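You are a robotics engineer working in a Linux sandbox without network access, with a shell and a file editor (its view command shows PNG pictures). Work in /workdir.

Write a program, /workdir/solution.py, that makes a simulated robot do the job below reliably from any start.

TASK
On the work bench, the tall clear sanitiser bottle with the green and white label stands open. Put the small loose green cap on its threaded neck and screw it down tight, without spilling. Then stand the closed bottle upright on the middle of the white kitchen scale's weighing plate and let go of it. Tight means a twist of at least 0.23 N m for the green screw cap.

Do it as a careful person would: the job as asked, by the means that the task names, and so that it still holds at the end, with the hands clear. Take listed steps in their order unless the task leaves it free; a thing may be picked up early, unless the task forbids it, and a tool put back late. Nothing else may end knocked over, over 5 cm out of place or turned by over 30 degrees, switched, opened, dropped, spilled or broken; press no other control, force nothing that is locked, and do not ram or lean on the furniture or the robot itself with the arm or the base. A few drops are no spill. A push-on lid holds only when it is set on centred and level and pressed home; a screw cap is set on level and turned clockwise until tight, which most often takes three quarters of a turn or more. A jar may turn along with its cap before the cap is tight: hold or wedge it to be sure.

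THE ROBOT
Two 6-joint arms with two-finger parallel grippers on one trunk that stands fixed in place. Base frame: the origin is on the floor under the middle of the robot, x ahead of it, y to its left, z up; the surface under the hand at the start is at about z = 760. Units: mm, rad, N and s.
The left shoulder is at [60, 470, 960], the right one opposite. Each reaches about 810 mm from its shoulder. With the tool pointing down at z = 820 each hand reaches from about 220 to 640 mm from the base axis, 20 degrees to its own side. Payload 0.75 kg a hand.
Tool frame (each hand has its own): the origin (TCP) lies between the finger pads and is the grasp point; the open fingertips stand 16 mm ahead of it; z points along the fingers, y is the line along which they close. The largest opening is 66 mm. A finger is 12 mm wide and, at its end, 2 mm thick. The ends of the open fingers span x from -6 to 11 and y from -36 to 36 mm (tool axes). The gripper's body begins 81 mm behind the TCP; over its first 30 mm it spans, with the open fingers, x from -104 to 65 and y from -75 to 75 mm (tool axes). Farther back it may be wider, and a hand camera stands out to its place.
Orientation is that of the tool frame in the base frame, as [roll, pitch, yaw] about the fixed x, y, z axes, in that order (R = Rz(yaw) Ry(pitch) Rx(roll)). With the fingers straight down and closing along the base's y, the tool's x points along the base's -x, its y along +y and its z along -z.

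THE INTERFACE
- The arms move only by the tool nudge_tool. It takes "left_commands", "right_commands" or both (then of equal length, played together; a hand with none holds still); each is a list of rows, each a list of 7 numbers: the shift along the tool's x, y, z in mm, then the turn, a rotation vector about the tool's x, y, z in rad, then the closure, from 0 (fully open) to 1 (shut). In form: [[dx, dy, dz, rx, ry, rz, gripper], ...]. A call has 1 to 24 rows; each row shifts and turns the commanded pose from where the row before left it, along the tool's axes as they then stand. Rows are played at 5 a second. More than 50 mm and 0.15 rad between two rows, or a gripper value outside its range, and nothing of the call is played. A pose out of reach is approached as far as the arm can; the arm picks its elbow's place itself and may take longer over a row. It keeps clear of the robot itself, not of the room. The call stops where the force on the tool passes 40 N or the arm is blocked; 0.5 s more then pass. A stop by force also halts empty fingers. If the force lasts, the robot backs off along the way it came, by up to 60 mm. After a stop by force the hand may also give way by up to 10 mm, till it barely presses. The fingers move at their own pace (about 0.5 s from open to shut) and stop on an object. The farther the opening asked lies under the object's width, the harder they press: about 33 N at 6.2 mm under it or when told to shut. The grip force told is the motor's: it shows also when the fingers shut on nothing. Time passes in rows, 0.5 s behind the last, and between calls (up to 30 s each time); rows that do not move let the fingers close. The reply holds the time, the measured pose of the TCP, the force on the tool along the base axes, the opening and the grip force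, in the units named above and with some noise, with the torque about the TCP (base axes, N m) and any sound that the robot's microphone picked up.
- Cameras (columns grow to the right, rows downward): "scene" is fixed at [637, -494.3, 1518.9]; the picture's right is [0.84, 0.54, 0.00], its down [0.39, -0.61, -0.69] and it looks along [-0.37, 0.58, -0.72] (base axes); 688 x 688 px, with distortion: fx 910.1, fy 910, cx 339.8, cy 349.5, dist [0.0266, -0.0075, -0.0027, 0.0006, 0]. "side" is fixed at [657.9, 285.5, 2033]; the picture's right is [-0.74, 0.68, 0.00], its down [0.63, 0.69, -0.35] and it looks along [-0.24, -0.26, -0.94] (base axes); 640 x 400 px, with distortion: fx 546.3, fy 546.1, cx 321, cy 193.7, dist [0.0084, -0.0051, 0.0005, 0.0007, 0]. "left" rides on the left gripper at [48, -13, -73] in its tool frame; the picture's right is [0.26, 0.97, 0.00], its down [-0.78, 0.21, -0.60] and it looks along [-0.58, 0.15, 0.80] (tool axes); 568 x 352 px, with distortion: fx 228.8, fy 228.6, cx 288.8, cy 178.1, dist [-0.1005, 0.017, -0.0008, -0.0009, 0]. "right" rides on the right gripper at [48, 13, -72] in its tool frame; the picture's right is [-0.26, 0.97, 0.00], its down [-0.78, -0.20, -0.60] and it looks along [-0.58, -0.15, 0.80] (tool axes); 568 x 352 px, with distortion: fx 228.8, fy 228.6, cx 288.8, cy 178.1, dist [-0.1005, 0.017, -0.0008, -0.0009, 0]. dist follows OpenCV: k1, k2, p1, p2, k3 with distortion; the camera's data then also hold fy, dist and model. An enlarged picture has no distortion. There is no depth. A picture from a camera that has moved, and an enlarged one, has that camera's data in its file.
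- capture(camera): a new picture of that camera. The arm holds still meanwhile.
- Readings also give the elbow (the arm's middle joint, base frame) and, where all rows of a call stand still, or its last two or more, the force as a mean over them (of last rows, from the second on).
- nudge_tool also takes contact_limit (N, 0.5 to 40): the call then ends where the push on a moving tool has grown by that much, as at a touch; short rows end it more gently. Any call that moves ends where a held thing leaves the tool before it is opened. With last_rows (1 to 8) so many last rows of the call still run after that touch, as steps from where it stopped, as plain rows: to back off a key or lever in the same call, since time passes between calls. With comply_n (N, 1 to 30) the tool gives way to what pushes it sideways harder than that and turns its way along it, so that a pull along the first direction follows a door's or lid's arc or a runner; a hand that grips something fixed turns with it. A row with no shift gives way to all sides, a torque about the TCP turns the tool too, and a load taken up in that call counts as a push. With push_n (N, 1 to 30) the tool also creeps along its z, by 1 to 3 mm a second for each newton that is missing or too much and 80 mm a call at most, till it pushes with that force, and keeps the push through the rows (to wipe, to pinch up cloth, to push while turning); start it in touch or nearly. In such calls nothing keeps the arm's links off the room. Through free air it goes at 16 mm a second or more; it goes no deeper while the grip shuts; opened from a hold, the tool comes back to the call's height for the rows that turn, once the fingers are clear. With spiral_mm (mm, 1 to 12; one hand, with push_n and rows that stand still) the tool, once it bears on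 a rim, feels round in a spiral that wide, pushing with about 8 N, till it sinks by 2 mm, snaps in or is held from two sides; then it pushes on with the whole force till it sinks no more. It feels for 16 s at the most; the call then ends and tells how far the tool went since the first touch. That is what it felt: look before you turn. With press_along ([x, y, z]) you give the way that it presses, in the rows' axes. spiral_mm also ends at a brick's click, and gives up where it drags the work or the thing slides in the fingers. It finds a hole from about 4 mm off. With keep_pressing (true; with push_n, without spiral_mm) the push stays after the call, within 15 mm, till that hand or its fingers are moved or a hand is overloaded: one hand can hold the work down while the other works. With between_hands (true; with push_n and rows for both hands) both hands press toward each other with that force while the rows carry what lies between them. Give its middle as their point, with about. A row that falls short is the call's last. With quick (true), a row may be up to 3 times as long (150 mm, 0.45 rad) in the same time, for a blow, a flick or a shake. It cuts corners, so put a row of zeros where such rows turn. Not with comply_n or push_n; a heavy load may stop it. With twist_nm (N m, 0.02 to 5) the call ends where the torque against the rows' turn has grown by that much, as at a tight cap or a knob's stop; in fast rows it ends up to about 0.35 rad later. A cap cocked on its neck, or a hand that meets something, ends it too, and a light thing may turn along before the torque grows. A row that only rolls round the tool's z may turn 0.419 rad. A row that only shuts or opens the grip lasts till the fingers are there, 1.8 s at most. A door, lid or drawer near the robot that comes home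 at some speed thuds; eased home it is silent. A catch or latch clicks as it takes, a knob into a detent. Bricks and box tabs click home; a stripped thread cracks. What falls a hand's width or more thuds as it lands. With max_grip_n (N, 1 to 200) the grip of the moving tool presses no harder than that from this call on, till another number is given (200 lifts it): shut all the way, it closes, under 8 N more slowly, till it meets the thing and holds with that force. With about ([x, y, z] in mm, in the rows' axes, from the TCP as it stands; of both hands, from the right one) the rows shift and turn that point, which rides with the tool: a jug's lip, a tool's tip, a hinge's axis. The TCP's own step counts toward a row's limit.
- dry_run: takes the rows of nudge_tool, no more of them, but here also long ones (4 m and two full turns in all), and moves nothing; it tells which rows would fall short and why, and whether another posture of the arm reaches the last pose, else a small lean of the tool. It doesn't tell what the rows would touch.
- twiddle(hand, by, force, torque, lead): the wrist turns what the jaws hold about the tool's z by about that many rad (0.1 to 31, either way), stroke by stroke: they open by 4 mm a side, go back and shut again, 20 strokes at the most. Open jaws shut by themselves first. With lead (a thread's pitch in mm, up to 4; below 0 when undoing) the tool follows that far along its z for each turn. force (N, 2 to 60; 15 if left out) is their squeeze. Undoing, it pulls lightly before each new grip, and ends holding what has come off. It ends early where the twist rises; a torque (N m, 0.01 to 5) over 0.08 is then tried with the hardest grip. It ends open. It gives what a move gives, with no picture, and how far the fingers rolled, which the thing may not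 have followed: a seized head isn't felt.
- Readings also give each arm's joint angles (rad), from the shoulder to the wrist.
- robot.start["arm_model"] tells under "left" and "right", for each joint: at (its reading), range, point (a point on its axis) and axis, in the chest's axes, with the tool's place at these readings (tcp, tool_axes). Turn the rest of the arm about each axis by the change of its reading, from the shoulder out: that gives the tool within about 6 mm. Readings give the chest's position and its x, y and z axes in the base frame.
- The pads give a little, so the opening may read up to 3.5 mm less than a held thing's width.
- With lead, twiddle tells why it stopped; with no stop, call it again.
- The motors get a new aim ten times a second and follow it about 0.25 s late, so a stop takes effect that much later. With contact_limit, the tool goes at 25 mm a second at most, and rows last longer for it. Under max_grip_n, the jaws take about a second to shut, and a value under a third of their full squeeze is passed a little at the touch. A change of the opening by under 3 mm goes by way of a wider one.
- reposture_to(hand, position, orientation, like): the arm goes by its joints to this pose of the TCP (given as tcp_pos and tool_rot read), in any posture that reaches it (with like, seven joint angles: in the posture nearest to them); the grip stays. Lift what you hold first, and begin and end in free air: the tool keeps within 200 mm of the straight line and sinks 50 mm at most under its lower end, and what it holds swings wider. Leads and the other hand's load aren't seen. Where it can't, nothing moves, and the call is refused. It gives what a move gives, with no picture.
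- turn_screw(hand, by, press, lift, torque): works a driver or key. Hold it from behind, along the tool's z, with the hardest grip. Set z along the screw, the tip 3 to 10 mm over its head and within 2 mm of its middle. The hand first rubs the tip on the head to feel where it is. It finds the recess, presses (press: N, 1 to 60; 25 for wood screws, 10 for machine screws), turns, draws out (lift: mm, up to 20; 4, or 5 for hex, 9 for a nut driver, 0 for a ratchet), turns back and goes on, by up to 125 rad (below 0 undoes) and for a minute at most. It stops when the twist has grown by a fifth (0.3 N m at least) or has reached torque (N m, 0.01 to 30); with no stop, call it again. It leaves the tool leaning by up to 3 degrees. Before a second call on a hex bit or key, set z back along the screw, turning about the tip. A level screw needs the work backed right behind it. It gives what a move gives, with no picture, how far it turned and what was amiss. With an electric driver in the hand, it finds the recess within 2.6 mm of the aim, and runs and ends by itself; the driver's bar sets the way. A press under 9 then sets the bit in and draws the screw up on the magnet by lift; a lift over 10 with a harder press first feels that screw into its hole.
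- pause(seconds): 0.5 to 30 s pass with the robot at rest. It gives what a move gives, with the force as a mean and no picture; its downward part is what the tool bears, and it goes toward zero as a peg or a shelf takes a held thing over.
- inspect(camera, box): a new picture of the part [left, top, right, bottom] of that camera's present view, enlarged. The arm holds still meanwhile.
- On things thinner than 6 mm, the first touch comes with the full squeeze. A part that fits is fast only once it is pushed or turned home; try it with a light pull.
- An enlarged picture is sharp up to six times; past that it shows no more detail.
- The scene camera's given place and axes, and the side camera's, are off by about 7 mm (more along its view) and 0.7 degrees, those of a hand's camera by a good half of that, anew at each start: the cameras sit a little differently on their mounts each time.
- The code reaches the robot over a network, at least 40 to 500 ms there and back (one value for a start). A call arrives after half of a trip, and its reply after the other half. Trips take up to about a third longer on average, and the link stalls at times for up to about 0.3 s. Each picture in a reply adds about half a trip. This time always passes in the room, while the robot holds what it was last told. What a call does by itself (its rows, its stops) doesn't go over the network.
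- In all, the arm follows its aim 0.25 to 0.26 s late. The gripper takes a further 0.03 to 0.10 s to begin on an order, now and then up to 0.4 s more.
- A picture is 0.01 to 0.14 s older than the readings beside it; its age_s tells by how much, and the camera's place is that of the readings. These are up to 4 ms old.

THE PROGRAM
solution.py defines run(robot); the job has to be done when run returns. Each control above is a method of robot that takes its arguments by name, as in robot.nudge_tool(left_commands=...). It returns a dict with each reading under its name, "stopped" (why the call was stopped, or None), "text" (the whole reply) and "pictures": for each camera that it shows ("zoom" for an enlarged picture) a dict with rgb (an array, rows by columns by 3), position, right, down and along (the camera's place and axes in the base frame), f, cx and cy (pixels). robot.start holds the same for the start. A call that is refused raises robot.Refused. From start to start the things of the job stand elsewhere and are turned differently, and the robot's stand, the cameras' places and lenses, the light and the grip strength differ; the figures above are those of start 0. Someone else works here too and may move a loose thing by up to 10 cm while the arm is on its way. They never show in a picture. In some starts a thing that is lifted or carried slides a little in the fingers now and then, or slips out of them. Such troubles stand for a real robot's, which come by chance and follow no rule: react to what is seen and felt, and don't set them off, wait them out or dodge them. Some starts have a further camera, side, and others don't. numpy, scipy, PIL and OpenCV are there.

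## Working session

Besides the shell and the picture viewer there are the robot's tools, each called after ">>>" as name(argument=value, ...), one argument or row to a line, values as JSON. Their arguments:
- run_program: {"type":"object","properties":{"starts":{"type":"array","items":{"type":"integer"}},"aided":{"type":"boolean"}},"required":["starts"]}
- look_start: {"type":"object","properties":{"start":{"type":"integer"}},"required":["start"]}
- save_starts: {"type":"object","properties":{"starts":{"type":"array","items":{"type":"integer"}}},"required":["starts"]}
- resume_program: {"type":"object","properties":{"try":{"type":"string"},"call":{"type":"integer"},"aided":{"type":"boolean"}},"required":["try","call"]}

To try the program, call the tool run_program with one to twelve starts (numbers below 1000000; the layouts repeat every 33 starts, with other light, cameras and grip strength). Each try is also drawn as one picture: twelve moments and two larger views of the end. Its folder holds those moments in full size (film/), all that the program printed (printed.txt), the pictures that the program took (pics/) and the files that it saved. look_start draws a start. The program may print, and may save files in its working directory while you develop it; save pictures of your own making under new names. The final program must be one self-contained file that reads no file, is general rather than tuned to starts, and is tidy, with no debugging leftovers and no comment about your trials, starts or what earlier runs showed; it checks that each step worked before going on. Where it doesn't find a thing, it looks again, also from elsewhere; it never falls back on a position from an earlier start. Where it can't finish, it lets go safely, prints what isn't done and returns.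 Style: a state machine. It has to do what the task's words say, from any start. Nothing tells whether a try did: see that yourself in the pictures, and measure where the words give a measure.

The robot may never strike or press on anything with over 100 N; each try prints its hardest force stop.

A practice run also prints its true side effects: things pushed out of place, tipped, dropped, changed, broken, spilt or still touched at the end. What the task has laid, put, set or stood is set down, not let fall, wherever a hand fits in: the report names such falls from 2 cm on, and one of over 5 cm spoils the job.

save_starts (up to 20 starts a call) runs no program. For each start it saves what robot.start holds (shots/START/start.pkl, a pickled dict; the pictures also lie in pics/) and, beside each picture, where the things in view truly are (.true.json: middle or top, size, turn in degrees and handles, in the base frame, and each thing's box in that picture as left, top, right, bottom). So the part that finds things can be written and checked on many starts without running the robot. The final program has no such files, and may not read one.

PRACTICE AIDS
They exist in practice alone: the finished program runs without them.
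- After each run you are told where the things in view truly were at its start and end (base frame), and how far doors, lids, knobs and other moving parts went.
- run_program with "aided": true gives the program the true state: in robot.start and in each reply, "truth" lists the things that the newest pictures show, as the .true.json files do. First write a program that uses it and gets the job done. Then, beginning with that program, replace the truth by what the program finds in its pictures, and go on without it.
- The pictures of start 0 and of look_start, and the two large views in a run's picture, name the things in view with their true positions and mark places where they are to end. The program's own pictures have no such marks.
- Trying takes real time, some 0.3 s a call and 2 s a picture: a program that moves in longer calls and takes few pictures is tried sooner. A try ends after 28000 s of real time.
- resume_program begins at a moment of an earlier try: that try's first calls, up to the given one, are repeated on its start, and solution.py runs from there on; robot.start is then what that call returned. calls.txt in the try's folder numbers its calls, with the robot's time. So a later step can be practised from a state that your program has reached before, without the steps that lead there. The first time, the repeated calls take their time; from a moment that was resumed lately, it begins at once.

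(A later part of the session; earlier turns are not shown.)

```bash
cd /workdir && cat src/e_job.py
```

```text
# ---------------------------------------------------------------- room to work

GRIPPER_LOW, GRIPPER_HIGH = np.array([-104.0, -75.0]), np.array([70.0, 75.0])
LEFT_HAND_DISCS = [(0.0, 38.0), (60.0, 60.0), (120.0, 80.0), (200.0, 80.0)]
RIGHT_REACH = 505.0
PICK_YAWS = np.arange(-1.8, 3.1, 0.15)
ENOUGH_ROOM = 20.0


def box_gap(points, low, high):
    """Distance of flat points from a box; below zero inside."""
    beyond = np.maximum(low - points, points - high)
    return np.linalg.norm(beyond.clip(0), axis=-1) + beyond.max(-1).clip(max=0)


def scale_gap(points, scale):
    return box_gap(placed(points, inverse(scale))[..., :2], -SCALE_HALF, SCALE_HALF)


def flat_distance(points, place):
    return np.linalg.norm((points - place)[..., :2], axis=-1)


def gripper_gaps(cap, points):
    """For each yaw of the right hand at the cap, the distance of points from its body."""
    return np.array([box_gap(((points - cap) @ from_above(yaw))[..., :2], GRIPPER_LOW, GRIPPER_HIGH)
                     for yaw in PICK_YAWS])


def room_beside_bottle(cap, bottles):
    """For each yaw, the right hand's room at the cap beside a bottle that the left hand holds."""
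    backward = -from_the_left(0.0)[:, 2]
    return np.min([gripper_gaps(cap, bottles + back * backward) - radius for back, radius in LEFT_HAND_DISCS], 0)


# ---------------------------------------------------------------- the job

BENCH_MIDDLE = np.array([420.0, -50.0, BENCH_Z])
LOOKOUTS = np.array([[[330, -290, 1060], [380, 120, 1040]],
                     [[290, -120, 1080], [470, 270, 1060]],
                     [[430, -360, 1070], [300, 40, 1070]]], float)
LOOKOUT_PITCH, NECK_PITCH, SHOULDER_PITCH = 0.6, np.radians(10), np.radians(5)
NECK_GRIP, SHOULDER_GRIP, CAP_GRIP = 170.0, 143.0, 20.5
NECK_WIDTH, SHOULDER_WIDTH, CAP_WIDTH = 22.5, 60.5, 29.5
BOTTLE_SHOWS, BOTTLE_PLAIN, TOPPLED_SHOWS, CAP_SHOWS, SCALE_SHOWS = 0.24, 0.35, 0.4, 0.5, 0.35
TRAVEL_Z = BENCH_Z + 240.0
STROKE = (0.8, -1.75)
TWIST_AIM, TWIST_ENOUGH, CAP_STIFFNESS = 0.36, 0.28, 1.3
PIVOT_SQUEEZE = 10.0
MOST_VISITS = 14


def tilt(pose):
    return np.degrees(np.arccos(min(pose[0][2, 2], 1.0)))


def azimuth(way):
    return np.arctan2(way[1], way[0])


class Job:
    """The state machine. Each state does one step, checks it and returns the next state."""

    def __init__(self, robot):
        self.rig = Rig(robot)
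        self.left, self.right = self.rig.left, self.rig.right
        self.bottle = self.cap = self.scale = None
        self.bottle_in_hand = self.cap_in_hand = self.cap_taken_from = None
        self.capped = self.tight = False
        self.visits = Counter()

    def run(self):
        state = self.get_ready
        while state:
            self.visits[state] += 1
            if self.visits[self.start_over] > 11:  #DEV
                state = self.give_up  #DEV
            if self.visits[state] > MOST_VISITS:
                state = self.give_up
            note('==', state.__name__)  #DEV
            try:
                state = state()
            except (Trouble, self.rig.robot.Refused) as trouble:
                print(f"{state.__name__}: {trouble}")
                note('!!!!', trouble)  #DEV
                state = self.start_over

    # ---- seeing

    def bottle_views(self):
        middle = placed(95 * UP, self.bottle)
        return [*self.left.look_at(middle, 110), self.rig.watch_at(middle, 115)]

    def find_bottle(self, views, place, half, needed=BOTTLE_PLAIN):
        """Look for the standing bottle round a place; returns whether it shows. Closed, it may be on the scale."""
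        found, clarity = None, 0.0
        if self.tight:
            needed = CAP_SHOWS
            for level in (0.0, SCALE_HEIGHT):
                foot, shows = find_near(views, closed_bottle_edges, np.r_[place[:2], BENCH_Z + level], half)
                if shows > clarity and (scale_gap(foot, self.scale) < 0) == (level > 0):
                    found, clarity = foot, shows
        else:
            found, clarity = find_near(views, open_bottle_edges, np.r_[place[:2], BENCH_Z], half)
        note('  bottle', found, clarity, half)  #DEV
        if clarity > needed:
            self.bottle = standing(found)
        return clarity > needed

    def find_toppled(self, views, place, half):
        """Look for the closed bottle on its side, with its cap round a place; returns whether it shows."""
        pose, clarity = find_lying(views, place, half)
        note('  lying', placed(CAP_ON_BOTTLE, pose), placed(88 * UP, pose), clarity, true_thing('green screw cap'))  #DEV
        if clarity > TOPPLED_SHOWS:
            self.bottle = pose
        return clarity > TOPPLED_SHOWS

    def follow_bottle(self):
        """Look at the standing bottle again; returns how far it is from where it was."""
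        before = self.bottle[1]
        views = self.bottle_views()
        keep('follow', views, self.bottle)  #DEV
        if not (self.find_bottle(views, before, 18) or self.find_bottle([views[0], self.rig.watch()], before, 130)
                or self.find_bottle(views, before, 6, BOTTLE_SHOWS)):
            raise Trouble("the bottle is not where it was")
        return flat_distance(self.bottle[1], before)

    def check_held_bottle(self):
        """Feel that the bottle is still in the hand and, if it is closed, see how far it has slid."""
        view = self.left.look()
        self.bottle = compose(self.left.pose, self.bottle_in_hand)
        keep('held bottle', [view], self.bottle)  #DEV
        if not self.holds_neck():
            raise Trouble("the bottle is not in the hand")
        if self.tight:
            self.bottle, clarity = find_loose([view], closed_bottle_edges, standing(self.bottle[1]), 8.0, 0.0)
            note('  held bottle', self.bottle[1], clarity, 'was', compose(self.left.pose, self.bottle_in_hand)[1], self.left.opening)  #DEV
            if clarity > 0.3:
                self.bottle_in_hand = compose(inverse(self.left.pose), self.bottle)

    def holds_neck(self):
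        return self.left.holds(CAP_WIDTH if self.capped else NECK_WIDTH)

    def follow_cap(self):
        """Look at the loose cap again; returns how far it is from where it was."""
        views = self.right.look_at(self.cap + 8 * UP, 45)
        found, clarity = find_near(views, cap_edges, self.cap, 18)
        note('  cap', found, clarity)  #DEV
        if clarity < CAP_SHOWS:
            found, clarity = find_near([views[0], self.rig.watch()], cap_edges, self.cap, 130)
            note('  cap wide', found, clarity)  #DEV
        if clarity < CAP_SHOWS:
            raise Trouble("the cap is not where it was")
        before, self.cap = self.cap, found
        return flat_distance(found, before)

    def measure_held_cap(self):
        middle = placed(self.cap_in_hand[1] * [1, 1, 0.5], self.right.pose)
        views = self.right.look_at(middle, 30)
        cap = standing(placed(self.cap_in_hand[1], self.right.pose))
        keep('held cap', views + [self.rig.watch_at(middle, 40)], cap, self.right.pose)  #DEV
        cap, clarity = find_loose(views[-1:], cap_edges, cap, 6.0, 0.0)
        note('  held cap', compose(inverse(self.right.pose), cap)[1], cap[1], deg(cap[0]), clarity, self.right.opening)  #DEV
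        if clarity < CAP_SHOWS or not self.right.holds(CAP_WIDTH):
            raise Trouble("the cap is not in the hand")
        self.cap_in_hand = compose(inverse(self.right.pose), cap)

    def measure_cap_on_neck(self, views):
        """The cap's pose on the bottle, and the height of its rim over the bottle's foot."""
        keep('on neck', views, self.bottle)  #DEV
        cap, clarity = find_loose(views, cap_edges, compose(self.bottle, standing((CAP_SEAT + 6) * UP)), 9.0, 0.04)
        note('  cap on neck', cap[1], deg(cap[0]), clarity, placed(cap[1], inverse(self.bottle)))  #DEV
        if clarity < 0.3:
            raise Trouble("the cap does not show on the neck")
        return cap, placed(cap[1], inverse(self.bottle))[2]

    def neck_views(self):
        return [self.left.look(), self.rig.watch_at(placed(NECK_GRIP * UP, self.bottle), 40)]

    def find_scale(self, views):
        """Look for the scale; returns whether it shows, and which way round."""
        pose, share, contrast = find_scale(views)
        note('  scale', placed(SCALE_PLATE, pose), deg(pose[0]), share, contrast)  #DEV
        if share < SCALE_SHOWS or (contrast < 0.5 and self.scale is None):
            return False
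        if contrast < 1.5 and self.scale is not None and pose[0][:, 1] @ self.scale[0][:, 1] < 0:
            pose = compose(pose, standing(np.zeros(3), np.pi))
        self.scale = pose
        return True

    def follow_scale(self, views):
        """Look at the scale again; returns how far it is from where it was."""
        before = self.scale[1]
        pose, share = fit_edges(views, scale_edges, self.scale, np.r_[0, 0, 0.05, 5, 5, 0], (6.0, 3.0))
        note('  scale again', placed(SCALE_PLATE, pose), deg(pose[0]), share)  #DEV
        if share > SCALE_SHOWS:
            self.scale = pose
        elif not self.find_scale(views):
            raise Trouble("the scale is not where it was")
        return flat_distance(self.scale[1], before)

    # ---- planning

    def clutter(self):
        """Points of the bench that things other than the job's stand on."""
        points = self.rig.bench.taken()
        return points[(flat_distance(points, self.bottle[1]) > BOTTLE_RADIUS + 20)
                      & (flat_distance(points, self.cap) > CAP_RADIUS + 20) & (scale_gap(points, self.scale) > 15)]

    def room_at_cap(self, bottles):
        """The right hand's room at the cap, by yaw and by place of the bottle."""
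        among_clutter = gripper_gaps(self.cap, self.clutter()).min(1, initial=99.0)
        enough = min(ENOUGH_ROOM, among_clutter.max() - 5)
        return np.minimum(room_beside_bottle(self.cap, bottles), (among_clutter + ENOUGH_ROOM - enough)[:, None])

    def work_spot(self):
        """The nearest place for the bottle where the right hand gets both to its neck and to the cap."""
        here = self.bottle[1]
        spots = np.vstack([here, COARSE_GRID[::2, ::2].reshape(-1, 3)])
        wants = [RIGHT_REACH - flat_distance(spots, self.right.shoulder),
                 cKDTree(self.clutter()).query(spots)[0] - BOTTLE_RADIUS - 25,
                 scale_gap(spots, self.scale) - BOTTLE_RADIUS - 15]
        if not self.capped:
            wants.append(self.room_at_cap(spots).max(0) - ENOUGH_ROOM)
        lack = -np.min(wants, 0)
        if lack[0] < 0:
            return here
        return spots[np.argmin(flat_distance(spots, here) + 20 * (lack + 12).clip(0))]

    # ---- moves that several states share

    def beside(self, height, pitch, back=0.0):
        """Pose of the left hand with its pads on the bottle's axis at a height, or that far short of it."""
        axes = from_the_left(pitch)
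        return self.bottle[1] + height * UP - axes @ [FINGER_MIDDLE, 0, 4 + back], axes

    @staticmethod
    def above(cap, yaw, lift=0.0):
        """Pose of the right hand with its fingertips round a level cap, or that far over it."""
        axes = from_above(yaw)
        return cap + (CAP_GRIP + lift) * UP - axes @ [FINGER_MIDDLE - 1, 0, 0], axes

    def bring_bottle(self, foot, tolerance, step):
        axes = from_the_left(NECK_PITCH)
        self.left.settle(foot - axes @ self.bottle_in_hand[1], axes, tolerance, step)
        self.bottle = compose(self.left.pose, self.bottle_in_hand)

    def lift_bottle(self, z):
        self.left.grip(0)
        note('  gripped', self.left.opening, self.left.read('gripper_force'))  #DEV
        if not self.holds_neck():
            raise Trouble("the fingers missed the bottle")
        self.bottle_in_hand = compose(inverse(self.left.pose), self.bottle)
        self.bring_bottle(np.r_[self.bottle[1][:2], z], 3.0, 8.0)
        self.check_held_bottle()

    def set_bottle_down(self, foot):
        """Lower the bottle until it bears, then open the fingers."""
        axes = from_the_left(NECK_PITCH)
        aim = foot - axes @ self.bottle_in_hand[1]
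        self.left.move(aim + 2 * UP, axes, 5.0)
        self.left.lower(aim, axes)
        self.bottle_in_hand, self.bottle = None, standing(foot)
        self.left.grip(FULL_OPENING)
        note('   open', self.left.pose[1] - aim)  #DEV

    def put_cap_back(self):
        self.right.rise_to(TRAVEL_Z)
        place, axes = self.cap_taken_from
        self.right.move(np.r_[place[:2], TRAVEL_Z], axes)
        place = np.r_[place[:2], BENCH_Z + max(self.cap_in_hand[1][2], FINGER_TIP)]
        self.right.settle(place + 12 * UP, axes, 4.0)
        self.right.lower(place, axes)

    def draw_right_back(self):
        if self.right.closure == 1:
            if self.right.holds(CAP_WIDTH) and self.cap_in_hand and not self.capped:
                self.put_cap_back()
            self.right.grip(45.0)
        self.cap_in_hand = None
        self.right.rise_to(TRAVEL_Z + 10)
        self.right.grip(FULL_OPENING)

    def draw_left_back(self):
        if self.bottle_in_hand and self.holds_neck():
            foot = compose(self.left.pose, self.bottle_in_hand)[1]
            gap = scale_gap(foot, self.scale)
            if abs(gap) < BOTTLE_RADIUS and self.tight:
                foot = placed(SCALE_PLATE, self.scale)
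                self.bring_bottle(foot + 12 * UP, 4.0, 10.0)
            self.set_bottle_down(np.r_[foot[:2], BENCH_Z + SCALE_HEIGHT * (scale_gap(foot, self.scale) < 0)])
        self.bottle_in_hand = None
        self.left.grip(FULL_OPENING)
        if self.left.pose[1][2] < TRAVEL_Z:
            self.left.rise_to(BENCH_Z + NECK_GRIP)
            self.left.shift(-80 * self.left.pose[0][:, 2], step=15.0)
            self.left.rise_to(TRAVEL_Z + 30)

    # ---- the states

    def get_ready(self):
        """Draw the bench map from the first pictures and turn the left hand sideways."""
        self.draw_map([hand.look(self.rig.reading["pictures"][hand.side]) for hand in (self.right, self.left)])
        self.right.move(LOOKOUTS[0, 0], from_above(0.0))
        self.left.move(LOOKOUTS[0, 1] + [20, 30, 20], from_the_left(np.pi / 2))
        return self.survey

    def draw_map(self, views):
        views = [view for view in views if view.located]
        if len(self.rig.bench.views) < 5:
            self.rig.bench.adjust(views)
            for view in views:
                getattr(self, view.camera).learn(view)
            self.rig.bench.mark_bare(self.rig.scene)
        return views

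    def survey(self):
        """Find the bottle, the cap and the scale; each visit looks from other places."""
        right_place, left_place = LOOKOUTS[(self.visits[self.survey] - 1) % len(LOOKOUTS)]
        self.right.settle(right_place, from_above(0.0), 30.0)
        self.left.settle(left_place, from_the_left(LOOKOUT_PITCH), 30.0)
        views = self.draw_map([self.right.look(), self.left.look()]) + [self.rig.watch()]
        if not self.find_scale(views + (self.rig.bench.views[:3] if self.scale is None else [])):
            raise Trouble("the scale does not show")
        middle = (BENCH_MIDDLE + self.scale[1]) / 2 if self.tight else BENCH_MIDDLE
        if self.tight and self.find_toppled(views, BENCH_MIDDLE, 270):
            return self.raise_bottle
        if not self.find_bottle(views, middle, 210):
            raise Trouble("the bottle does not show")
        if not self.capped:
            self.cap, clarity = find_near(views, cap_edges, BENCH_MIDDLE - [0, 90, 0], 270)
            note('  cap', self.cap, clarity)  #DEV
            if clarity < CAP_SHOWS:
                raise Trouble("the cap does not show")
        return self.reach_bottle

    def raise_bottle(self):
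        """Take the toppled bottle by its cap and lift, so that it swings upright between the pads."""
        def over_cap(lift):
            axes = from_above((azimuth(-self.bottle[0][:, 2]) + 1.3) % np.pi - 1.3)
            return placed(CAP_ON_BOTTLE, self.bottle) + (lift + 7) * UP - axes @ [FINGER_MIDDLE - 1, 0, 0], axes

        self.left.move(LOOKOUTS[1, 1], from_the_left(LOOKOUT_PITCH))
        for lift, tolerance, step in ((200.0, 12.0, 25.0), (100.0, 5.0, 25.0), (35.0, 2.5, 20.0)):
            self.right.settle(*over_cap(lift), tolerance, step)
            if not self.find_toppled([self.right.look(), self.rig.watch()], over_cap(0.0)[0], 30):
                raise Trouble("the toppled bottle is not where it was")
        place, axes = over_cap(0.0)
        self.right.settle(place, axes, 2.0, 8.0)
        self.right.grip(0, max_grip_n=PIVOT_SQUEEZE)
        note('  gripped', self.right.opening, self.right.read('gripper_force'), '==', true_thing('green screw cap'), self.right.pose[1])  #DEV
        if not self.right.holds(CAP_WIDTH):
            raise Trouble("the fingers missed the toppled bottle")
        place = np.r_[(place - 50 * self.bottle[0][:, 2])[:2], BENCH_Z + CAP_ON_BOTTLE[2] + 7]
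        self.right.settle(place + 12 * UP, axes, 5.0, 10.0)
        note('==', 'hangs')  #DEV
        self.right.lower(place, axes)
        note('==', 'stands')  #DEV
        self.right.grip(FULL_OPENING)
        return self.start_over

    def reach_bottle(self):
        """Bring the open left fingers round the bottle's neck, looking on the way."""
        near = self.left.miss(*self.beside(NECK_GRIP, NECK_PITCH)) < 45
        for back, tolerance, step in ((130.0, 6.0, 25.0), (45.0, 3.0, 20.0), (0.0, 1.5, 12.0))[2 * near:]:
            self.left.settle(*self.beside(NECK_GRIP, NECK_PITCH, back), tolerance, step)
            if self.follow_bottle() > 12:
                if back < 100:
                    self.left.shift((back - 100) * self.left.pose[0][:, 2], step=15.0)
                return self.reach_bottle
        self.left.settle(*self.beside(NECK_GRIP, NECK_PITCH), 2.0, 8.0)
        return self.carry_bottle if self.tight else self.shift_bottle

    def shift_bottle(self):
        """Stand the bottle where both hands can work on it."""
        spot, start = self.work_spot(), self.bottle[1]
        note('  spot', spot)  #DEV
        if flat_distance(spot, start) > 1:
            way = np.linspace(start, spot, 30)
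            in_the_way = min(flat_distance(way, self.cap).min() - CAP_RADIUS, scale_gap(way, self.scale).min())
            lift = 12.0 + SCALE_HEIGHT * (in_the_way < BOTTLE_RADIUS + 8)
            self.lift_bottle(BENCH_Z + lift)
            self.bring_bottle(spot + lift * UP, 4.0, 15.0)
            self.check_held_bottle()
            self.set_bottle_down(spot)
            if self.follow_bottle() > 20:
                raise Trouble("the bottle does not stand where it was set")
        return self.hold_bottle

    def hold_bottle(self):
        """Clamp the bottle at its shoulder, the widest part that the fingers span."""
        self.left.settle(*self.beside(SHOULDER_GRIP + 14, SHOULDER_PITCH), 2.0, 8.0)
        self.left.settle(*self.beside(SHOULDER_GRIP, SHOULDER_PITCH), 2.0, 6.0, 3)
        self.left.grip(0)
        self.bottle, clarity = measure(self.bottle_views(), open_bottle_edges, self.bottle, LEANING)
        note('  hold', self.left.opening, self.left.pose[1], self.bottle[1], deg(self.bottle[0]), clarity)  #DEV
        if not self.left.holds(SHOULDER_WIDTH) or clarity < BOTTLE_SHOWS or tilt(self.bottle) > 4:
            raise Trouble("the bottle is not held upright")
        return self.screw_cap if self.capped else self.pick_cap

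    def pick_cap(self):
        """Take the cap from above, with the hand turned to where it has room."""
        self.right.rise_to(TRAVEL_Z - 15)
        room = self.room_at_cap(self.bottle[1][None])[:, 0]
        best = np.argmax(np.minimum(room, ENOUGH_ROOM + 8) - 4 * np.abs(PICK_YAWS))
        yaw = PICK_YAWS[best]
        note('  yaw', yaw, room[best], room[::2].round().astype(int))  #DEV
        if room[best] < ENOUGH_ROOM / 2:
            raise Trouble("the bottle stands too near the cap")
        for lift, tolerance, step in ((205.0, 12.0, 25.0), (90.0, 5.0, 25.0), (22.0, 2.5, 20.0), (0.0, 1.5, 8.0)):
            self.right.settle(*self.above(self.cap, yaw, lift), tolerance, step)
            if self.follow_cap() > 12:
                return self.pick_cap
        self.right.settle(*self.above(self.cap, yaw), 2.0, 8.0)
        self.cap_taken_from = self.above(self.cap, yaw)
        self.right.grip(0)
        self.cap_in_hand = compose(inverse(self.right.pose), standing(self.cap))
        if not self.right.holds(CAP_WIDTH):
            raise Trouble("the fingers missed the cap")
        self.right.shift(25 * UP, step=12.0)
        self.measure_held_cap()
        return self.set_cap_on

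    def set_cap_on(self):
        """Bring the cap level over the neck and feel it down onto the thread."""
        def over_neck(lift):
            axes = from_above(0.0)
            return placed((NECK_TOP + lift) * UP, self.bottle) - axes @ self.cap_in_hand[1], axes

        def sunk():
            self.measure_held_cap()
            note('  sunk to', placed(self.cap_in_hand[1], self.right.pose)[2] - BENCH_Z)  #DEV
            return placed(self.cap_in_hand[1], self.right.pose)[2] < BENCH_Z + NECK_TOP - 5

        self.right.rise_to(TRAVEL_Z)
        self.right.settle(*over_neck(45.0), 4.0)
        self.measure_held_cap()
        self.bottle, clarity = measure(self.bottle_views(), open_bottle_edges, self.bottle, LEANING)
        note('  neck', placed(NECK_TOP * UP, self.bottle), deg(self.bottle[0]), clarity)  #DEV
        if clarity < BOTTLE_SHOWS:
            raise Trouble("the bottle does not show under the cap")
        self.right.settle(*over_neck(14.0), 3.0, 12.0)
        self.right.look()
        self.right.lower(*over_neck(-10.0))
        if not sunk():
            self.right.play([np.zeros(6)] * 10, push_n=6, spiral_mm=3)
            note('  spiral', self.rig.reading.get('the right tool went since the first touch'))  #DEV
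            if not sunk():
                return self.set_cap_on
        self.capped = True
        return self.screw_cap

    def regrip_cap(self):
        """Open, turn the hand back and take the cap on the neck again, centred and level."""
        if self.right.closure == 1:
            self.right.grip(46.0)
            back = STROKE[0] - self.right_yaw()
            self.right.play([[0, 0, 0, 0, 0, -back / 8]] * 8)
        else:
            self.right.settle(*self.above(placed(CAP_SEAT * UP, self.bottle), STROKE[0], 55.0), 4.0)
        cap, _ = self.measure_cap_on_neck([self.right.look(), *self.neck_views()])
        self.right.settle(*self.above(cap[1], STROKE[0]), 1.8, 10.0, 3)
        self.right.grip(0)
        note('  regrip', self.right.opening, self.right.pose[1] - cap[1])  #DEV
        if not self.right.holds(CAP_WIDTH):
            raise Trouble("the fingers missed the cap on the neck")

    def right_yaw(self):
        return azimuth(-self.right.pose[0][:, 0])

    def screw_cap(self):
        """Turn the cap clockwise, stroke by stroke, until the twist shows that it is tight."""
        free, twist, turned, strained, firm = [], 0.0, 0.0, 0.0, 0
        while turned < 6 * np.pi and strained < 1.2:
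            if not turned or self.right_yaw() < STROKE[1] + 0.1:
                self.regrip_cap()
            step = float(np.clip((TWIST_AIM - twist) / CAP_STIFFNESS, 0.05, 0.28))
            self.right.play([[0, 0, 0, 0, 0, step]], about=[FINGER_MIDDLE - 1, 0, 0])
            reading = self.right.read("wrist_torque")[2]
            friction = np.clip(np.median(free), 0.0, 0.15) if len(free) > 2 else 0.1
            if reading - friction > TWIST_ENOUGH:
                self.right.play([np.zeros(6)] * 3)
                reading = (reading + self.right.read("wrist_torque")[2]) / 2
            twist, turned = reading - friction, turned + step
            note('  turn', np.degrees(turned).round(), reading, twist, self.right.read('wrist_force'), self.right.opening, self.left.opening)  #DEV
            if twist < 0.12:
                free.append(reading)
            strained += step * (twist > TWIST_ENOUGH)
            firm = firm + 1 if twist > TWIST_AIM - 0.04 else 0
            if (firm >= 2 and twist > TWIST_AIM) or firm >= 3 or strained > 0.5:
                return self.check_cap
        raise Trouble("the cap does not get tight")

    def check_cap(self):
        """Take the right hand away and see that the cap sits level and right down."""
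        self.draw_right_back()
        self.right.move(LOOKOUTS[0, 0], from_above(0.0))
        self.bottle, _ = measure(self.bottle_views(), body_edges, self.bottle, LEANING)
        cap, height = self.measure_cap_on_neck(self.neck_views())
        if height > CAP_SEAT + 5 or tilt(compose(inverse(self.bottle), cap)) > 8:
            return self.give_up
        self.tight = True
        self.left.grip(FULL_OPENING)
        return self.reach_bottle

    def carry_bottle(self):
        """Carry the closed bottle by its cap to the middle of the weighing plate and set it down."""
        self.follow_scale([self.rig.watch()])
        self.lift_bottle(BENCH_Z + SCALE_HEIGHT + 17)
        for _ in range(3):
            self.bring_bottle(placed(SCALE_PLATE + 17 * UP, self.scale), 3.0, 15.0)
            self.check_held_bottle()
            if self.follow_scale([self.rig.watch(), self.left.look()]) < 12:
                break
        self.set_bottle_down(placed(SCALE_PLATE, self.scale))
        return self.check_place

    def check_place(self):
        """Draw the hand back and see that the bottle stands on the middle of the plate."""
        self.left.settle(*self.beside(NECK_GRIP + 5, NECK_PITCH, 120.0), 15.0, 12.0)
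        self.follow_scale([self.rig.watch(), self.left.look()])
        self.follow_bottle()
        off = flat_distance(self.bottle[1], placed(SCALE_PLATE, self.scale))
        note('  off', off)  #DEV
        if off > 15:
            return self.reach_bottle
        print(f"Done: the closed bottle stands {off:.0f} mm from the middle of the weighing plate.")
        return None

    def start_over(self):
        """Set down whatever is held and draw both hands back, to look at the bench anew."""
        self.draw_right_back()
        self.draw_left_back()
        return self.survey

    def give_up(self):
        """Let go safely and tell what is left."""
        for draw_back in (self.draw_right_back, self.draw_left_back):
            try:
                draw_back()
            except (Trouble, self.rig.robot.Refused) as trouble:
                print(f"give_up: {trouble}")
        steps = [("the cap is not on the bottle", self.capped), ("the cap is not tight", self.tight),
                 ("the bottle is not on the middle of the scale", False)]
        print("Not done: " + "; ".join(text for text, done in steps if not done) + ".")
        return None


def run(robot):
    return dev_run(robot, lambda robot: sabotage(Job(robot)).run(), *REPLAY)  #DEV
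    Job(robot).run()
```

```bash
cd /workdir && cat src/d_hands.py src/dev.py src/x_drop.py src/x_resume.py
```

```text
# ---------------------------------------------------------------- the hands

MOUNT_ERROR = np.r_[np.radians([0.5] * 3), [3.5] * 3]
JOINTS = [0, 1, 3, 4, 5, 6]
JOINT_PLAY = np.array([0.002, 0.015, 0.007, 0.003, 0.004, 0.002])
FULL_OPENING = 66.0
FINGER_MIDDLE, FINGER_TIP = 3.0, 16.0


def from_above(yaw):
    """Tool axes with the fingers straight down; at yaw 0 the camera is on the robot's side."""
    return rotation(yaw * UP) @ np.diag([-1.0, 1.0, -1.0])


def from_the_left(pitch):
    """Tool axes with the fingers toward the robot's right, dipped by pitch, and the camera on top."""
    return rotation(np.radians(-85) * UP) @ rotation([0, pitch, 0]) @ np.array([[0.0, 0, 1], [0, -1, 0], [1, 0, 0]])


class Trouble(Exception):
    """A step did not work."""


class Hand:
    """One arm. Its readings are off, so it keeps track of their error with its camera and the bench map."""

    def __init__(self, rig, side):
        self.rig, self.side = rig, side
        self.model = rig.reading["arm_model"][side]
        self.closure = 0.0
        self.slack = np.zeros(6)
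        self.error = (np.eye(3), np.zeros(3))
        self.told_mount = compose(inverse(self.read_pose()), View(rig.reading["pictures"][side], side).told)
        self.mount = self.told_mount
        self.calibrated = False
        self.shoulder = np.array(self.model["point"][1]) + rig.reading["chest position"]

    def read(self, name):
        return self.rig.reading[f"{self.side}_{name}"]

    def read_pose(self):
        return Rotation.from_euler("xyz", self.read("tool_rot")).as_matrix(), np.array(self.read("tcp_pos"))

    def corrected(self, pose):
        return self.error[0] @ pose[0], pose[1] + self.error[1]

    @property
    def pose(self):
        return self.corrected(self.read_pose())

    @property
    def opening(self):
        return self.read("gripper_width")

    @property
    def angles(self):
        return np.array(self.read("joint angles"))[JOINTS]

    def jacobian(self, angles):
        """Shift and turn of the tool, in base axes, for a small turn of each joint."""
        chain, axes, points = standing(np.zeros(3)), [], []
        for joint, angle in zip(JOINTS, angles):
            axis, point = unit(np.array(self.model["axis"][joint])), np.array(self.model["point"][joint])
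            axes.append(chain[0] @ axis)
            points.append(placed(point, chain))
            turn = rotation(axis * (angle - self.model["at"][joint]))
            chain = compose(chain, (turn, point - turn @ point))
        return np.c_[np.cross(axes, placed(np.array(self.model["tcp"]), chain) - points), axes].T

    def play(self, rows, **options):
        """Play rows of shift and turn. A stop is a trouble, except as the end of feeling in a spiral."""
        rows = [[*map(float, row), self.closure] for row in rows]
        for first in range(0, len(rows), 24):
            self.rig.reading = self.rig.robot.nudge_tool(**{f"{self.side}_commands": rows[first:first + 24]}, **options)
            if self.rig.reading["stopped"]:
                self.slack = np.zeros(6)
                if "spiral_mm" not in options:
                    raise Trouble(self.rig.reading["stopped"])

    def shift(self, way, turn=np.zeros(3), step=25.0):
        """Shift the hand along a line and turn it (base axes), taking up the play of each joint that reverses."""
        count = int(max(1, np.ceil(np.linalg.norm(way) / step), np.ceil(np.linalg.norm(turn) / 0.1)))
        stride = np.r_[way, turn @ self.error[0]] / count
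        angles, slack, rows = self.angles, self.slack, []
        axes = rotation(self.jacobian(angles)[3:] @ slack) @ self.read_pose()[0]
        for _ in range(count):
            jacobian = self.jacobian(angles)
            change = np.linalg.lstsq(jacobian, stride, rcond=None)[0].clip(-0.4, 0.4)
            taken_up = np.where(np.abs(change) * count > 0.0015, np.sign(change) * JOINT_PLAY, slack)
            twist = stride + jacobian @ (taken_up - slack)
            parts = int(max(np.linalg.norm(twist[:3]) / 48, np.linalg.norm(twist[3:]) / 0.145)) + 1
            for _ in range(parts):
                rows.append(np.r_[twist[:3] @ axes, twist[3:] @ axes] / parts)
                axes = rotation(twist[3:] / parts) @ axes
            angles, slack = angles + change, taken_up
        self.play(rows)
        behind = (angles - self.angles).clip(-0.01, 0.01) if count <= 3 else 0.0
        self.slack = np.clip(slack + behind, -JOINT_PLAY, JOINT_PLAY)

    def move(self, place, axes, step=25.0):
        here = self.pose
        self.shift(place - here[1], rotation_vector(axes @ here[0].T), step)

    def rise_to(self, z):
        if self.pose[1][2] < z - 10:
            self.shift((z - self.pose[1][2]) * UP, step=15.0)

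    def miss(self, place, axes):
        """How far the hand is from a pose; a degree counts as much as 1.5 mm."""
        here = self.pose
        return max(np.linalg.norm(place - here[1]), 86 * np.linalg.norm(rotation_vector(axes @ here[0].T)))

    def settle(self, place, axes, tolerance, step=25.0, tries=4):
        """Move until the readings show the pose."""
        for _ in range(tries):
            if self.miss(place, axes) < tolerance:
                return
            self.move(place, axes, step)
            note('      ', self.side, self.pose[1] - place, np.linalg.norm(deg(self.pose[0] @ axes.T)))  #DEV
        if self.miss(place, axes) > tolerance + 6:
            raise Trouble(f"the {self.side} hand does not get to its place")

    def lower(self, place, axes):
        """Go down toward a place in short steps until what is held bears; then take the pressure off."""
        top, stalls = self.pose[1][2], 0
        for count in range(14):
            before = self.pose[1][2]
            self.move(np.r_[place[:2], before - 3], axes)
            z = self.pose[1][2]
            note('   down', self.pose[1] - place)  #DEV
            stalls = stalls + 1 if before - z < 0.8 else 0
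            if stalls >= (1 if z < place[2] + 1 else 2 if z < top - 2 else 4):
                break
        self.play([np.r_[3.0 * stalls * UP @ self.pose[0], 0, 0, 0]])

    def grip(self, opening, **options):
        self.closure = float(np.clip(1 - opening / FULL_OPENING, 0, 1))
        self.play([np.zeros(6)], **options)

    def unscrew(self):
        """Turn what is held anticlockwise until it comes off its thread."""
        self.rig.reading = self.rig.robot.twiddle(hand=self.side, by=-14.0, force=30.0, lead=-THREAD_PITCH)
        note('  twiddle', self.rig.reading['text'][-400:])  #DEV
        self.slack = np.zeros(6)
        self.grip(0)

    def holds(self, width):
        return self.closure == 1 and abs(self.opening - width) < 4.5

    def expect(self, view):
        """Give a picture of this hand's camera the pose that the known errors imply."""
        view.tool = compose(view.told, inverse(self.told_mount))
        view.pose = compose(self.corrected(view.tool), self.mount)
        view.pivot, view.spread = view.tool[1], HAND_ERROR
        return view

    def learn(self, view):
        """Take the readings' error from a picture whose true pose is known."""
        true = compose(view.pose, inverse(self.mount))
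        self.error = (true[0] @ view.tool[0].T, true[1] - view.tool[1])

    def look(self, picture=None):
        """A new picture (or the given one), located on the bench map if it can be."""
        view = View(picture or self.rig.robot.capture(camera=self.side)["pictures"][self.side], self.side)
        if not self.calibrated and self.closure == 0:
            self.calibrate(view)
        view.located = self.rig.bench.locate(self.expect(view), view.pivot, view.spread)
        if view.located:
            self.learn(view)
            self.rig.bench.mark_bare(view)
        note('    look', self.side, view.located, view.support, view.overlap, deg(self.error[0]), self.error[1])  #DEV
        return view

    def look_at(self, point, radius):
        """A new picture and, if that shows more, an enlarged one round a point."""
        view = self.look()
        zoom = self.rig.enlarge(view, point, radius)
        return [view, zoom] if zoom else [view]

    def calibrate(self, view):
        """Find where the camera sits on the hand, from the open fingertips in its picture."""
        view.pose = self.told_mount
        line = np.arange(-12.5, 12.6, 1.25)
        shifts = np.array([(x, y, z) for x in line for y in line for z in line[::2]])
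        scores = edge_scores([view], finger_edges, standing(np.zeros(3)), shifts, 1.0)
        start = standing(shifts[np.argmax(scores - 2e-4 * np.sum(shifts ** 2, 1))])
        tool, share = fit_edges([view], finger_edges, start, MOUNT_ERROR, (2.0, 1.2, 0.8))
        if share > 0.5:
            self.mount, self.calibrated = compose(inverse(tool), self.told_mount), True


class Rig:
    """The robot with its two hands, its cameras and the bench map that ties them together."""

    def __init__(self, robot):
        self.robot, self.reading = robot, robot.start
        self.left, self.right = Hand(self, "left"), Hand(self, "right")
        self.scene = View(robot.start["pictures"]["scene"], "scene")
        self.scene.pivot, self.scene.spread = self.scene.told[1], FIXED_CAMERA_ERROR
        self.bench = Bench(self.scene)

    def watch(self):
        """A new picture of the scene camera."""
        view = View(self.robot.capture(camera="scene")["pictures"]["scene"], "scene")
        view.pose = self.scene.pose
        return view

    def watch_at(self, point, radius):
        return self.enlarge(self.scene, point, radius) or self.watch()

    def enlarge(self, view, point, radius):
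        """An enlarged picture round a point, if one fits, from a camera that has not moved since the view."""
        size = np.array([view.width, view.height])
        half = max(radius * pixels_per_mm(view, point) / size.min(), 1 / 12) * size
        middle = view.project(point)
        if not view.inside(middle) or half[0] > 0.4 * size[0]:
            return None
        middle = np.clip(middle, half, size - half)
        box = [int(side) for side in np.r_[middle - half, middle + half]]
        zoom = View(self.robot.inspect(camera=view.camera, box=box)["pictures"]["zoom"], view.camera)
        zoom.pose = compose(compose(view.pose, inverse(view.told)), zoom.told)
        return zoom


# ---- DEV
import pickle, os, time, traceback
np.set_printoptions(precision=1, suppress=True, linewidth=220)
class Recorder:
    def __init__(s, robot, replay=None, upto=0):
        s._robot = robot; s.calls = []; s.Refused = robot.Refused; s.start = robot.start; s.old = []
        if replay:
            d = pickle.load(open(replay, 'rb')); s.start = d['start']; s.old = d['calls'][:upto]
        s.t0 = time.process_time(); s.t = 0
    def __getattr__(s, name):
        def call(**kw):
            k = len(s.calls)
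            if k < len(s.old):
                assert s.old[k][0] == name, (k, name, s.old[k][0])
                s.calls.append(s.old[k]); r = s.old[k][2]
            else:
                try: r = getattr(s._robot, name)(**kw)
                except s.Refused as e: r = str(e)
                s.calls.append((name, kw, r))
            if isinstance(r, str): raise s.Refused(r)
            s.t = r.get('t', s.t)
            if r.get('stopped'): note('   STOP', name, r['stopped'])
            return r
        return call
    def dump(s): pickle.dump({'start': s.start, 'calls': s.calls}, open('rec.pkl', 'wb'))
REC = None; NOTES = []
def note(*a):
    a = [round(float(x), 2) if isinstance(x, (float, np.floating)) else x for x in a]
    if a[0] in ('==', '  held bottle', '  held cap', '  cap on neck', '  hold', '  neck') and true_thing('sanitiser refill bottle'):
        a += ['| T', *[list((true_thing(n) or {}).values()) for n in ('sanitiser refill bottle', 'green screw cap')]]
    NOTES.append(f'[{len(REC.calls)} {REC.t:.0f}s] ' + ' '.join(map(str, a)))
def deg(R): return np.degrees(rotation_vector(R))
def true_thing(name):
    for _, _, r in REC.calls[::-1] + [(0, 0, REC.start)]:
        for t in (r.get('truth') or []) if isinstance(r, dict) else []:
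            if t['name'] == name: return {k: t[k] for k in t if k in ('centre', 'yaw', 'tilt', 'foot_top_z', 'now')}
def dev_run(robot, body, replay=None, upto=0):
    global REC
    REC = Recorder(robot, replay, upto); NOTES.clear(); KEPT.clear()
    try: body(REC)
    except Exception: NOTES.append(traceback.format_exc()); print(NOTES[-1][-600:])
    finally:
        REC.dump(); pickle.dump(KEPT, open('keep.pkl', 'wb')); open('notes.txt', 'w').write('\n'.join(NOTES) + '\n')
KEPT = []
def keep(tag, views, *more):
    import copy
    vs = [copy.copy(v) for v in views]
    for v in vs: v.cache = {}
    KEPT.append((tag, len(REC.calls), [v.__dict__ for v in vs], more, true_thing('sanitiser refill bottle'), true_thing('green screw cap')))
REPLAY = ()
def sabotage(job): return job
import os
DROPS = [-8.0, 12.0, 24.0]
def sabotage(job):
    """Drop the closed bottle on purpose with its middle that far outside the scale's edge."""
    carry = job.carry_bottle
    todo = list(DROPS)
    def carry_bottle():
        if not todo: return carry()
        gap = todo.pop(0)
        job.follow_scale([job.rig.watch()])
        job.lift_bottle(BENCH_Z + SCALE_HEIGHT + 17)
        aim = placed(SCALE_PLATE + 17 * UP, job.scale)
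        start = job.bottle[1]
        if scale_gap(start, job.scale) < gap + 10:
            start = np.r_[335, -65, aim[2]]
            job.bring_bottle(start, 4.0, 15.0)
        way = np.linspace(start, aim, 300)
        spot = way[np.argmin(np.abs(scale_gap(way, job.scale) - gap))]
        job.bring_bottle(np.r_[spot[:2], aim[2]], 3.0, 15.0)
        note('==', 'DROP', gap, spot)
        job.left.grip(40.0)
        job.rig.robot.pause(seconds=2)
        raise Trouble('dropped on purpose')
    job.carry_bottle = carry_bottle
    return job
REPLAY = ('/workdir/runs/015_start84/rec.pkl', 145)
```

```bash
cd /workdir && cat src/a_geom.py src/b_bench.py
```

```text
from collections import Counter

import cv2
import numpy as np
from scipy import ndimage
from scipy.optimize import least_squares
from scipy.spatial import cKDTree
from scipy.spatial.transform import Rotation

BENCH_Z = 760.0
UP = np.array([0.0, 0.0, 1.0])


def rotation(vector):
    return Rotation.from_rotvec(vector).as_matrix()


def rotation_vector(matrix):
    return Rotation.from_matrix(matrix).as_rotvec()


def unit(vector):
    return vector / np.linalg.norm(vector, axis=-1, keepdims=True)


def blur(image, sigma):
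    return cv2.GaussianBlur(image, (0, 0), sigma)


def sample(image, pixels):
    """Bilinear look-up of an image at an array of (column, row) pixels; 0 outside."""
    flat = np.nan_to_num(pixels.reshape(-1, 2), nan=-9.0).clip(-9, 9999).astype(np.float32)
    count = len(flat)
    flat = np.resize(flat, (-(-count // 1024), 1024, 2))
    values = cv2.remap(image, flat, None, cv2.INTER_LINEAR)
    return values.reshape(-1, *image.shape[2:])[:count].reshape(pixels.shape[:-1] + image.shape[2:])


class View:
    """A picture with its lens and the best known pose of its camera."""

    def __init__(self, picture, camera):
        self.camera = camera
        self.rgb = picture["rgb"]
        self.height, self.width = self.rgb.shape[:2]
        self.focal = np.array([picture["f"], picture.get("fy", picture["f"])], float)
        self.centre = np.array([picture["cx"], picture["cy"]], float)
        self.dist = np.array(picture.get("dist", np.zeros(5)), float)
        axes = np.array([picture["right"], picture["down"], picture["along"]], float).T
        self.told = (Rotation.from_matrix(axes).as_matrix(), np.array(picture["position"], float))
        self.pose = self.told
        self.cache = {}

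    def project(self, points, pose=None):
        axes, place = pose or self.pose
        local = (points - place) @ axes
        depth = np.where(local[..., 2] > 5.0, local[..., 2], np.nan)
        x, y = local[..., 0] / depth, local[..., 1] / depth
        k1, k2, p1, p2, k3 = self.dist
        r2 = x * x + y * y
        gain = 1 + r2 * (k1 + r2 * (k2 + r2 * k3))
        u = x * gain + 2 * p1 * x * y + p2 * (r2 + 2 * x * x)
        v = y * gain + p1 * (r2 + 2 * y * y) + 2 * p2 * x * y
        return np.stack([u, v], -1) * self.focal + self.centre

    def local_rays(self, pixels):
        lens = np.array([[self.focal[0], 0, self.centre[0]], [0, self.focal[1], self.centre[1]], [0, 0, 1]])
        stop = (cv2.TERM_CRITERIA_COUNT, 20, 0)
        flat = cv2.undistortPointsIter(np.array(pixels, float).reshape(-1, 1, 2), lens, self.dist, None, None, stop)
        return np.c_[flat.reshape(-1, 2), np.ones(len(flat))]

    def inside(self, pixels, margin=1.0):
        with np.errstate(invalid="ignore"):
            return np.all((pixels >= margin) & (pixels <= np.array([self.width, self.height]) - 1 - margin), -1)

    def logs(self):
        """Channels: log brightness, warmth (red over blue) and greenness (green over red)."""
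        if "logs" not in self.cache:
            red, green, blue = np.moveaxis(np.log(self.rgb.astype(np.float32) + 8.0), -1, 0)
            light = np.log(self.rgb.astype(np.float32).mean(2) + 8.0)
            self.cache["logs"] = np.dstack([light, red - blue, green - red])
        return self.cache["logs"]


def on_level(rays, pose, z=BENCH_Z):
    """Where rays given in a camera's axes meet the level plane at height z."""
    axes, place = pose
    ways = rays @ axes.T
    return place + ways * ((z - place[2]) / np.minimum(ways[..., 2:], -1e-3))


def moved(pose, change, pivot):
    """The pose turned about the pivot by change[:3] and shifted by change[3:]."""
    turn = rotation(change[:3])
    return turn @ pose[0], pivot + turn @ (pose[1] - pivot) + change[3:]


# ---------------------------------------------------------------- true camera poses from the wood grain

CELL = 1.25
GRID_X = np.arange(190.0, 790.0, CELL)
GRID_Y = np.arange(-520.0, 480.0, CELL)
GRID = np.dstack([*np.meshgrid(GRID_X, GRID_Y, indexing="ij"), np.full((len(GRID_X), len(GRID_Y)), BENCH_Z)])
COARSE_GRID = GRID[::4, ::4]
PATCH = 16
FIXED_CAMERA_ERROR = np.r_[np.radians([0.5] * 3), [6.0] * 3]
HAND_ERROR = np.r_[np.radians([2.5] * 3), [6.0] * 3]


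def wood_colour(view):
    """Median brightness, warmth and greenness of the wood in this picture."""
    if "wood colour" not in view.cache:
        logs = blur(view.logs(), 1.0)[::3, ::3].reshape(-1, 3)
        warm = logs[(logs[:, 1] > 0.55) & (logs[:, 0] > 3.8)]
        view.cache["wood colour"] = np.median(warm, 0) if len(warm) > 50 else np.array([4.6, 0.8, -0.26])
    return view.cache["wood colour"]


def wood_mask(view):
    if "wood" not in view.cache:
        light, warmth, _ = np.moveaxis(blur(view.logs(), 1.0) - wood_colour(view), -1, 0)
        wood = ((warmth > -0.33) & (light > -1.05)).astype(np.uint8)
        wood = cv2.morphologyEx(wood, cv2.MORPH_CLOSE, np.ones((3, 3), np.uint8))
        view.cache["wood"] = cv2.erode(wood, np.ones((5, 5), np.uint8), borderValue=0).astype(np.float32)
    return view.cache["wood"]


def grain(view):
    """The wood grain seen from straight above, contrast-normalised, and how well each cell is seen."""
    pixels = np.nan_to_num(view.project(COARSE_GRID), nan=-1e4).astype(np.float32)
    sharp = np.linalg.norm(np.gradient(pixels, axis=0), axis=-1) / (4 * CELL)
    coarse = np.float32([[0.25, 0, 0], [0, 0.25, 0]])
    flags = cv2.INTER_LINEAR | cv2.WARP_INVERSE_MAP
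    pixels, sharp = (cv2.warpAffine(a, coarse, GRID.shape[1::-1], flags=flags, borderValue=(-1e4, -1e4))
                     for a in (pixels, sharp))
    seen = (cv2.remap(wood_mask(view), pixels, None, cv2.INTER_LINEAR) > 0.99) & (sharp > 0.3) & (sharp < 20)
    seen = seen.astype(np.float32)
    light = view.logs()[..., 0]
    if seen.any() and np.median(sharp[seen > 0]) > 1.4:
        light = blur(light, 0.45 * float(np.median(sharp[seen > 0])))
    light = cv2.remap(light, pixels, None, cv2.INTER_CUBIC) * seen
    detail = seen * (blur(light, 1.0) / (blur(seen, 1.0) + 1e-6) - blur(light, 3.5) / (blur(seen, 3.5) + 1e-6))
    contrast = np.sqrt(blur(detail * detail, 7.0) / (blur(seen, 7.0) + 1e-6) + 0.006 ** 2)
    return np.clip(detail / contrast, -2.5, 2.5), seen * np.clip(sharp, 0, 1.2) ** 2


def patch_cells(weight, stride):
    cover = cv2.blur((weight > 0).astype(np.float32), (2 * PATCH, 2 * PATCH))
    cells = np.argwhere(cover[PATCH:-PATCH:stride, PATCH:-PATCH:stride] > 0.55)
    return cells * stride + PATCH


def match_surfaces(first, second, cells, reach):
    """Correlation of each patch of the first grain with the second, for all shifts up to reach."""
    wide = np.pad(second, reach)
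    surfaces = []
    for i, j in cells:
        patch = first[i - PATCH:i + PATCH, j - PATCH:j + PATCH]
        area = wide[i - PATCH:i + PATCH + 2 * reach, j - PATCH:j + PATCH + 2 * reach]
        surfaces.append(cv2.matchTemplate(area, patch, cv2.TM_CCORR) / (np.sum(patch * patch) + 1e-6))
    return np.array(surfaces)


def grain_shifts(first, second):
    """Small shifts between two nearly aligned grains: points, their partners and a whitening matrix each."""
    (a, seen_a), (b, seen_b) = first, second
    both = cv2.erode(((seen_a > 0) & (seen_b > 0)).astype(np.float32), np.ones((3, 3), np.uint8))
    i, j = patch_cells(both, PATCH).T

    def mean(image):
        return cv2.blur(image * both, (2 * PATCH, 2 * PATCH))[i, j]

    gx, gy = np.gradient((a + b) / 2, CELL)
    ax, ay = np.gradient(a, CELL)
    bx, by = np.gradient(b, CELL)
    alike = mean(a * b) / np.sqrt(mean(a * a) * mean(b * b) + 1e-9)
    cross = mean(ax * by + ay * bx) / 2
    shared = np.array([[mean(ax * bx), cross], [cross, mean(ay * by)]]).transpose(2, 0, 1)
    strength, ways = np.linalg.eigh(shared)
    pull = np.einsum("nij,ni->nj", ways, np.c_[mean(gx * (a - b)), mean(gy * (a - b))])
    shift = np.einsum("nij,nj->ni", ways, np.clip(pull / np.maximum(strength, 0.004), -3, 3))
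    whiten = np.sqrt(20 * strength.clip(0) / (1.1 - alike)[:, None])[..., None] * ways.transpose(0, 2, 1)
    good = alike > 0.45
    points = GRID[i, j][good]
    return points, points + np.c_[shift, np.zeros(len(shift))][good], whiten[good]


class Bench:
    """A map of the bench's wood grain, against which every picture's true camera pose is found."""

    def __init__(self, view):
        self.views = [view]
        self.random = np.random.default_rng(0)
        self.bare = np.zeros(COARSE_GRID.shape[:2], bool)
        self.redraw()

    def mark_bare(self, view):
        self.bare |= sample(wood_mask(view), view.project(COARSE_GRID)) > 0.5

    def taken(self):
        """Points of the coarse grid where no picture has shown bare wood: things, or the air beside the bench."""
        taken = ~self.bare
        taken[0], taken[-1] = True, True
        return COARSE_GRID[ndimage.binary_opening(taken, np.ones((3, 3)), border_value=1)]

    def redraw(self):
        self.grains = [grain(view) for view in self.views]
        weight = sum(seen for _, seen in self.grains)
        self.map = (sum(detail * seen for detail, seen in self.grains) / (weight + 1e-6), weight)

    def search(self, view, pivot, spread, reach):
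        """Move the view's pose to where most patches of its grain agree with the map."""
        detail, seen = grain(view)
        cells = patch_cells(seen * cv2.dilate(self.map[1], np.ones((15, 15), np.uint8)), PATCH)
        if len(cells) < 8:
            return
        cells = cells[np.argsort(-cv2.blur(seen, (PATCH, PATCH))[tuple(cells.T)])[:220]]
        surfaces = match_surfaces(detail, self.map[0], cells, reach)
        peaks = np.c_[np.unravel_index(surfaces.reshape(len(cells), -1).argmax(1), surfaces.shape[1:])] - reach
        surfaces = ndimage.maximum_filter(surfaces, (1, 3, 5)).clip(0) ** 2
        points = GRID[tuple(cells.T)]
        rays = (points - view.pose[1]) @ view.pose[0]
        slopes = np.stack([on_level(rays, moved(view.pose, step, pivot)) - points
                           for step in np.diag(spread) * 0.01], -1)[:, :2] / (0.01 * CELL)
        noise = np.array([1.5, 4.0])

        def solve(chosen):
            rows = (slopes[chosen] / noise[:, None]).reshape(len(chosen), -1, 6)
            aims = (peaks[chosen] / noise).reshape(len(chosen), -1, 1)
            columns = rows.transpose(0, 2, 1)
            return np.linalg.solve(columns @ rows + np.eye(6), columns @ aims)[..., 0]

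        guesses = solve(self.random.integers(len(cells), size=(3000, 3)))
        at = np.rint(np.einsum("nij,hj->hni", slopes, guesses)).astype(int) + reach
        within = np.all((at >= 0) & (at <= 2 * reach), -1)
        at = at.clip(0, 2 * reach)
        support = (surfaces[np.arange(len(cells)), at[..., 0], at[..., 1]] * within).sum(1)
        best = guesses[np.argmax(support - 0.05 * (guesses ** 2).sum(1))]
        for _ in range(3):
            agree = np.flatnonzero(np.linalg.norm((slopes @ best - peaks) / noise, axis=1) < 2.0)
            if len(agree) < 4:
                return
            best = solve(agree[None])[0]
        view.pose = moved(view.pose, best * spread, pivot)

    def refine(self, view, pivot, spread):
        """Polish the view's pose; returns the number of patches that agree with the map."""
        start, change, count = view.pose, np.zeros(6), 0
        for _ in range(4):
            points, partners, whiten = grain_shifts(grain(view), self.map)
            if len(points) < 8:
                return 0
            rays = (points - view.pose[1]) @ view.pose[0]

            def misfit(trial):
                gaps = (on_level(rays, moved(start, trial * spread, pivot)) - partners)[:, :2]
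                return np.r_[np.einsum("nij,nj->ni", whiten, gaps).ravel(), trial]

            fit = least_squares(misfit, change, loss="cauchy", f_scale=1.5)
            step, change = np.abs(fit.x - change).max(), fit.x
            view.pose = moved(start, change * spread, pivot)
            count = int(np.sum(np.linalg.norm(fit.fun[:-6].reshape(-1, 2), axis=1) < 3))
            if step < 0.03:
                break
        return count

    def locate(self, view, pivot, spread):
        """Find the view's true pose, starting from its present one; returns whether that worked."""
        start = view.pose
        for reaches, share in (((12, 6), 0.8), ((48, 16, 8), 0.5)):
            view.pose = start
            for reach in reaches:
                self.search(view, pivot, spread, reach)
            view.support = self.refine(view, pivot, spread)
            view.overlap = len(patch_cells(grain(view)[1] * self.map[1], PATCH))
            if view.support >= max(15, share * view.overlap):
                return True
        view.pose = start
        return False

    def adjust(self, views):
        """Add located views to the map and fit the poses of all its views to one another."""
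        self.views += views
        for _ in range(2):
            self.redraw()
            links = []
            for m, first in enumerate(self.views):
                for n, second in enumerate(self.views[:m]):
                    points, partners, whiten = grain_shifts(self.grains[m], self.grains[n])
                    if len(points) >= 8:
                        links.append((m, n, (points - first.pose[1]) @ first.pose[0],
                                      (partners - second.pose[1]) @ second.pose[0], whiten))
            height = self.views[0].pose[1][2] - BENCH_Z

            def poses(changes):
                return [moved(view.told, change * view.spread, view.pivot)
                        for view, change in zip(self.views, changes.reshape(-1, 6))]

            def misfit(changes):
                trial = poses(changes)
                size = height / (trial[0][1][2] - BENCH_Z)
                gaps = [np.einsum("nij,nj->ni", whiten, (on_level(a, trial[m]) - on_level(b, trial[n]))[:, :2])
                        for m, n, a, b, whiten in links]
                gaps = 0.5 * size * np.concatenate([np.zeros((0, 2)), *gaps]).ravel()
                return np.r_[np.sign(gaps) * np.sqrt(np.log1p(gaps * gaps)), changes]

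            start = []
            for view in self.views:
                turn = view.pose[0] @ view.told[0].T
                shift = view.pose[1] - view.pivot - turn @ (view.told[1] - view.pivot)
                start.append(np.r_[rotation_vector(turn), shift] / view.spread)
            for view, pose in zip(self.views, poses(least_squares(misfit, np.ravel(start), max_nfev=15).x)):
                view.pose = pose
        self.redraw()
```

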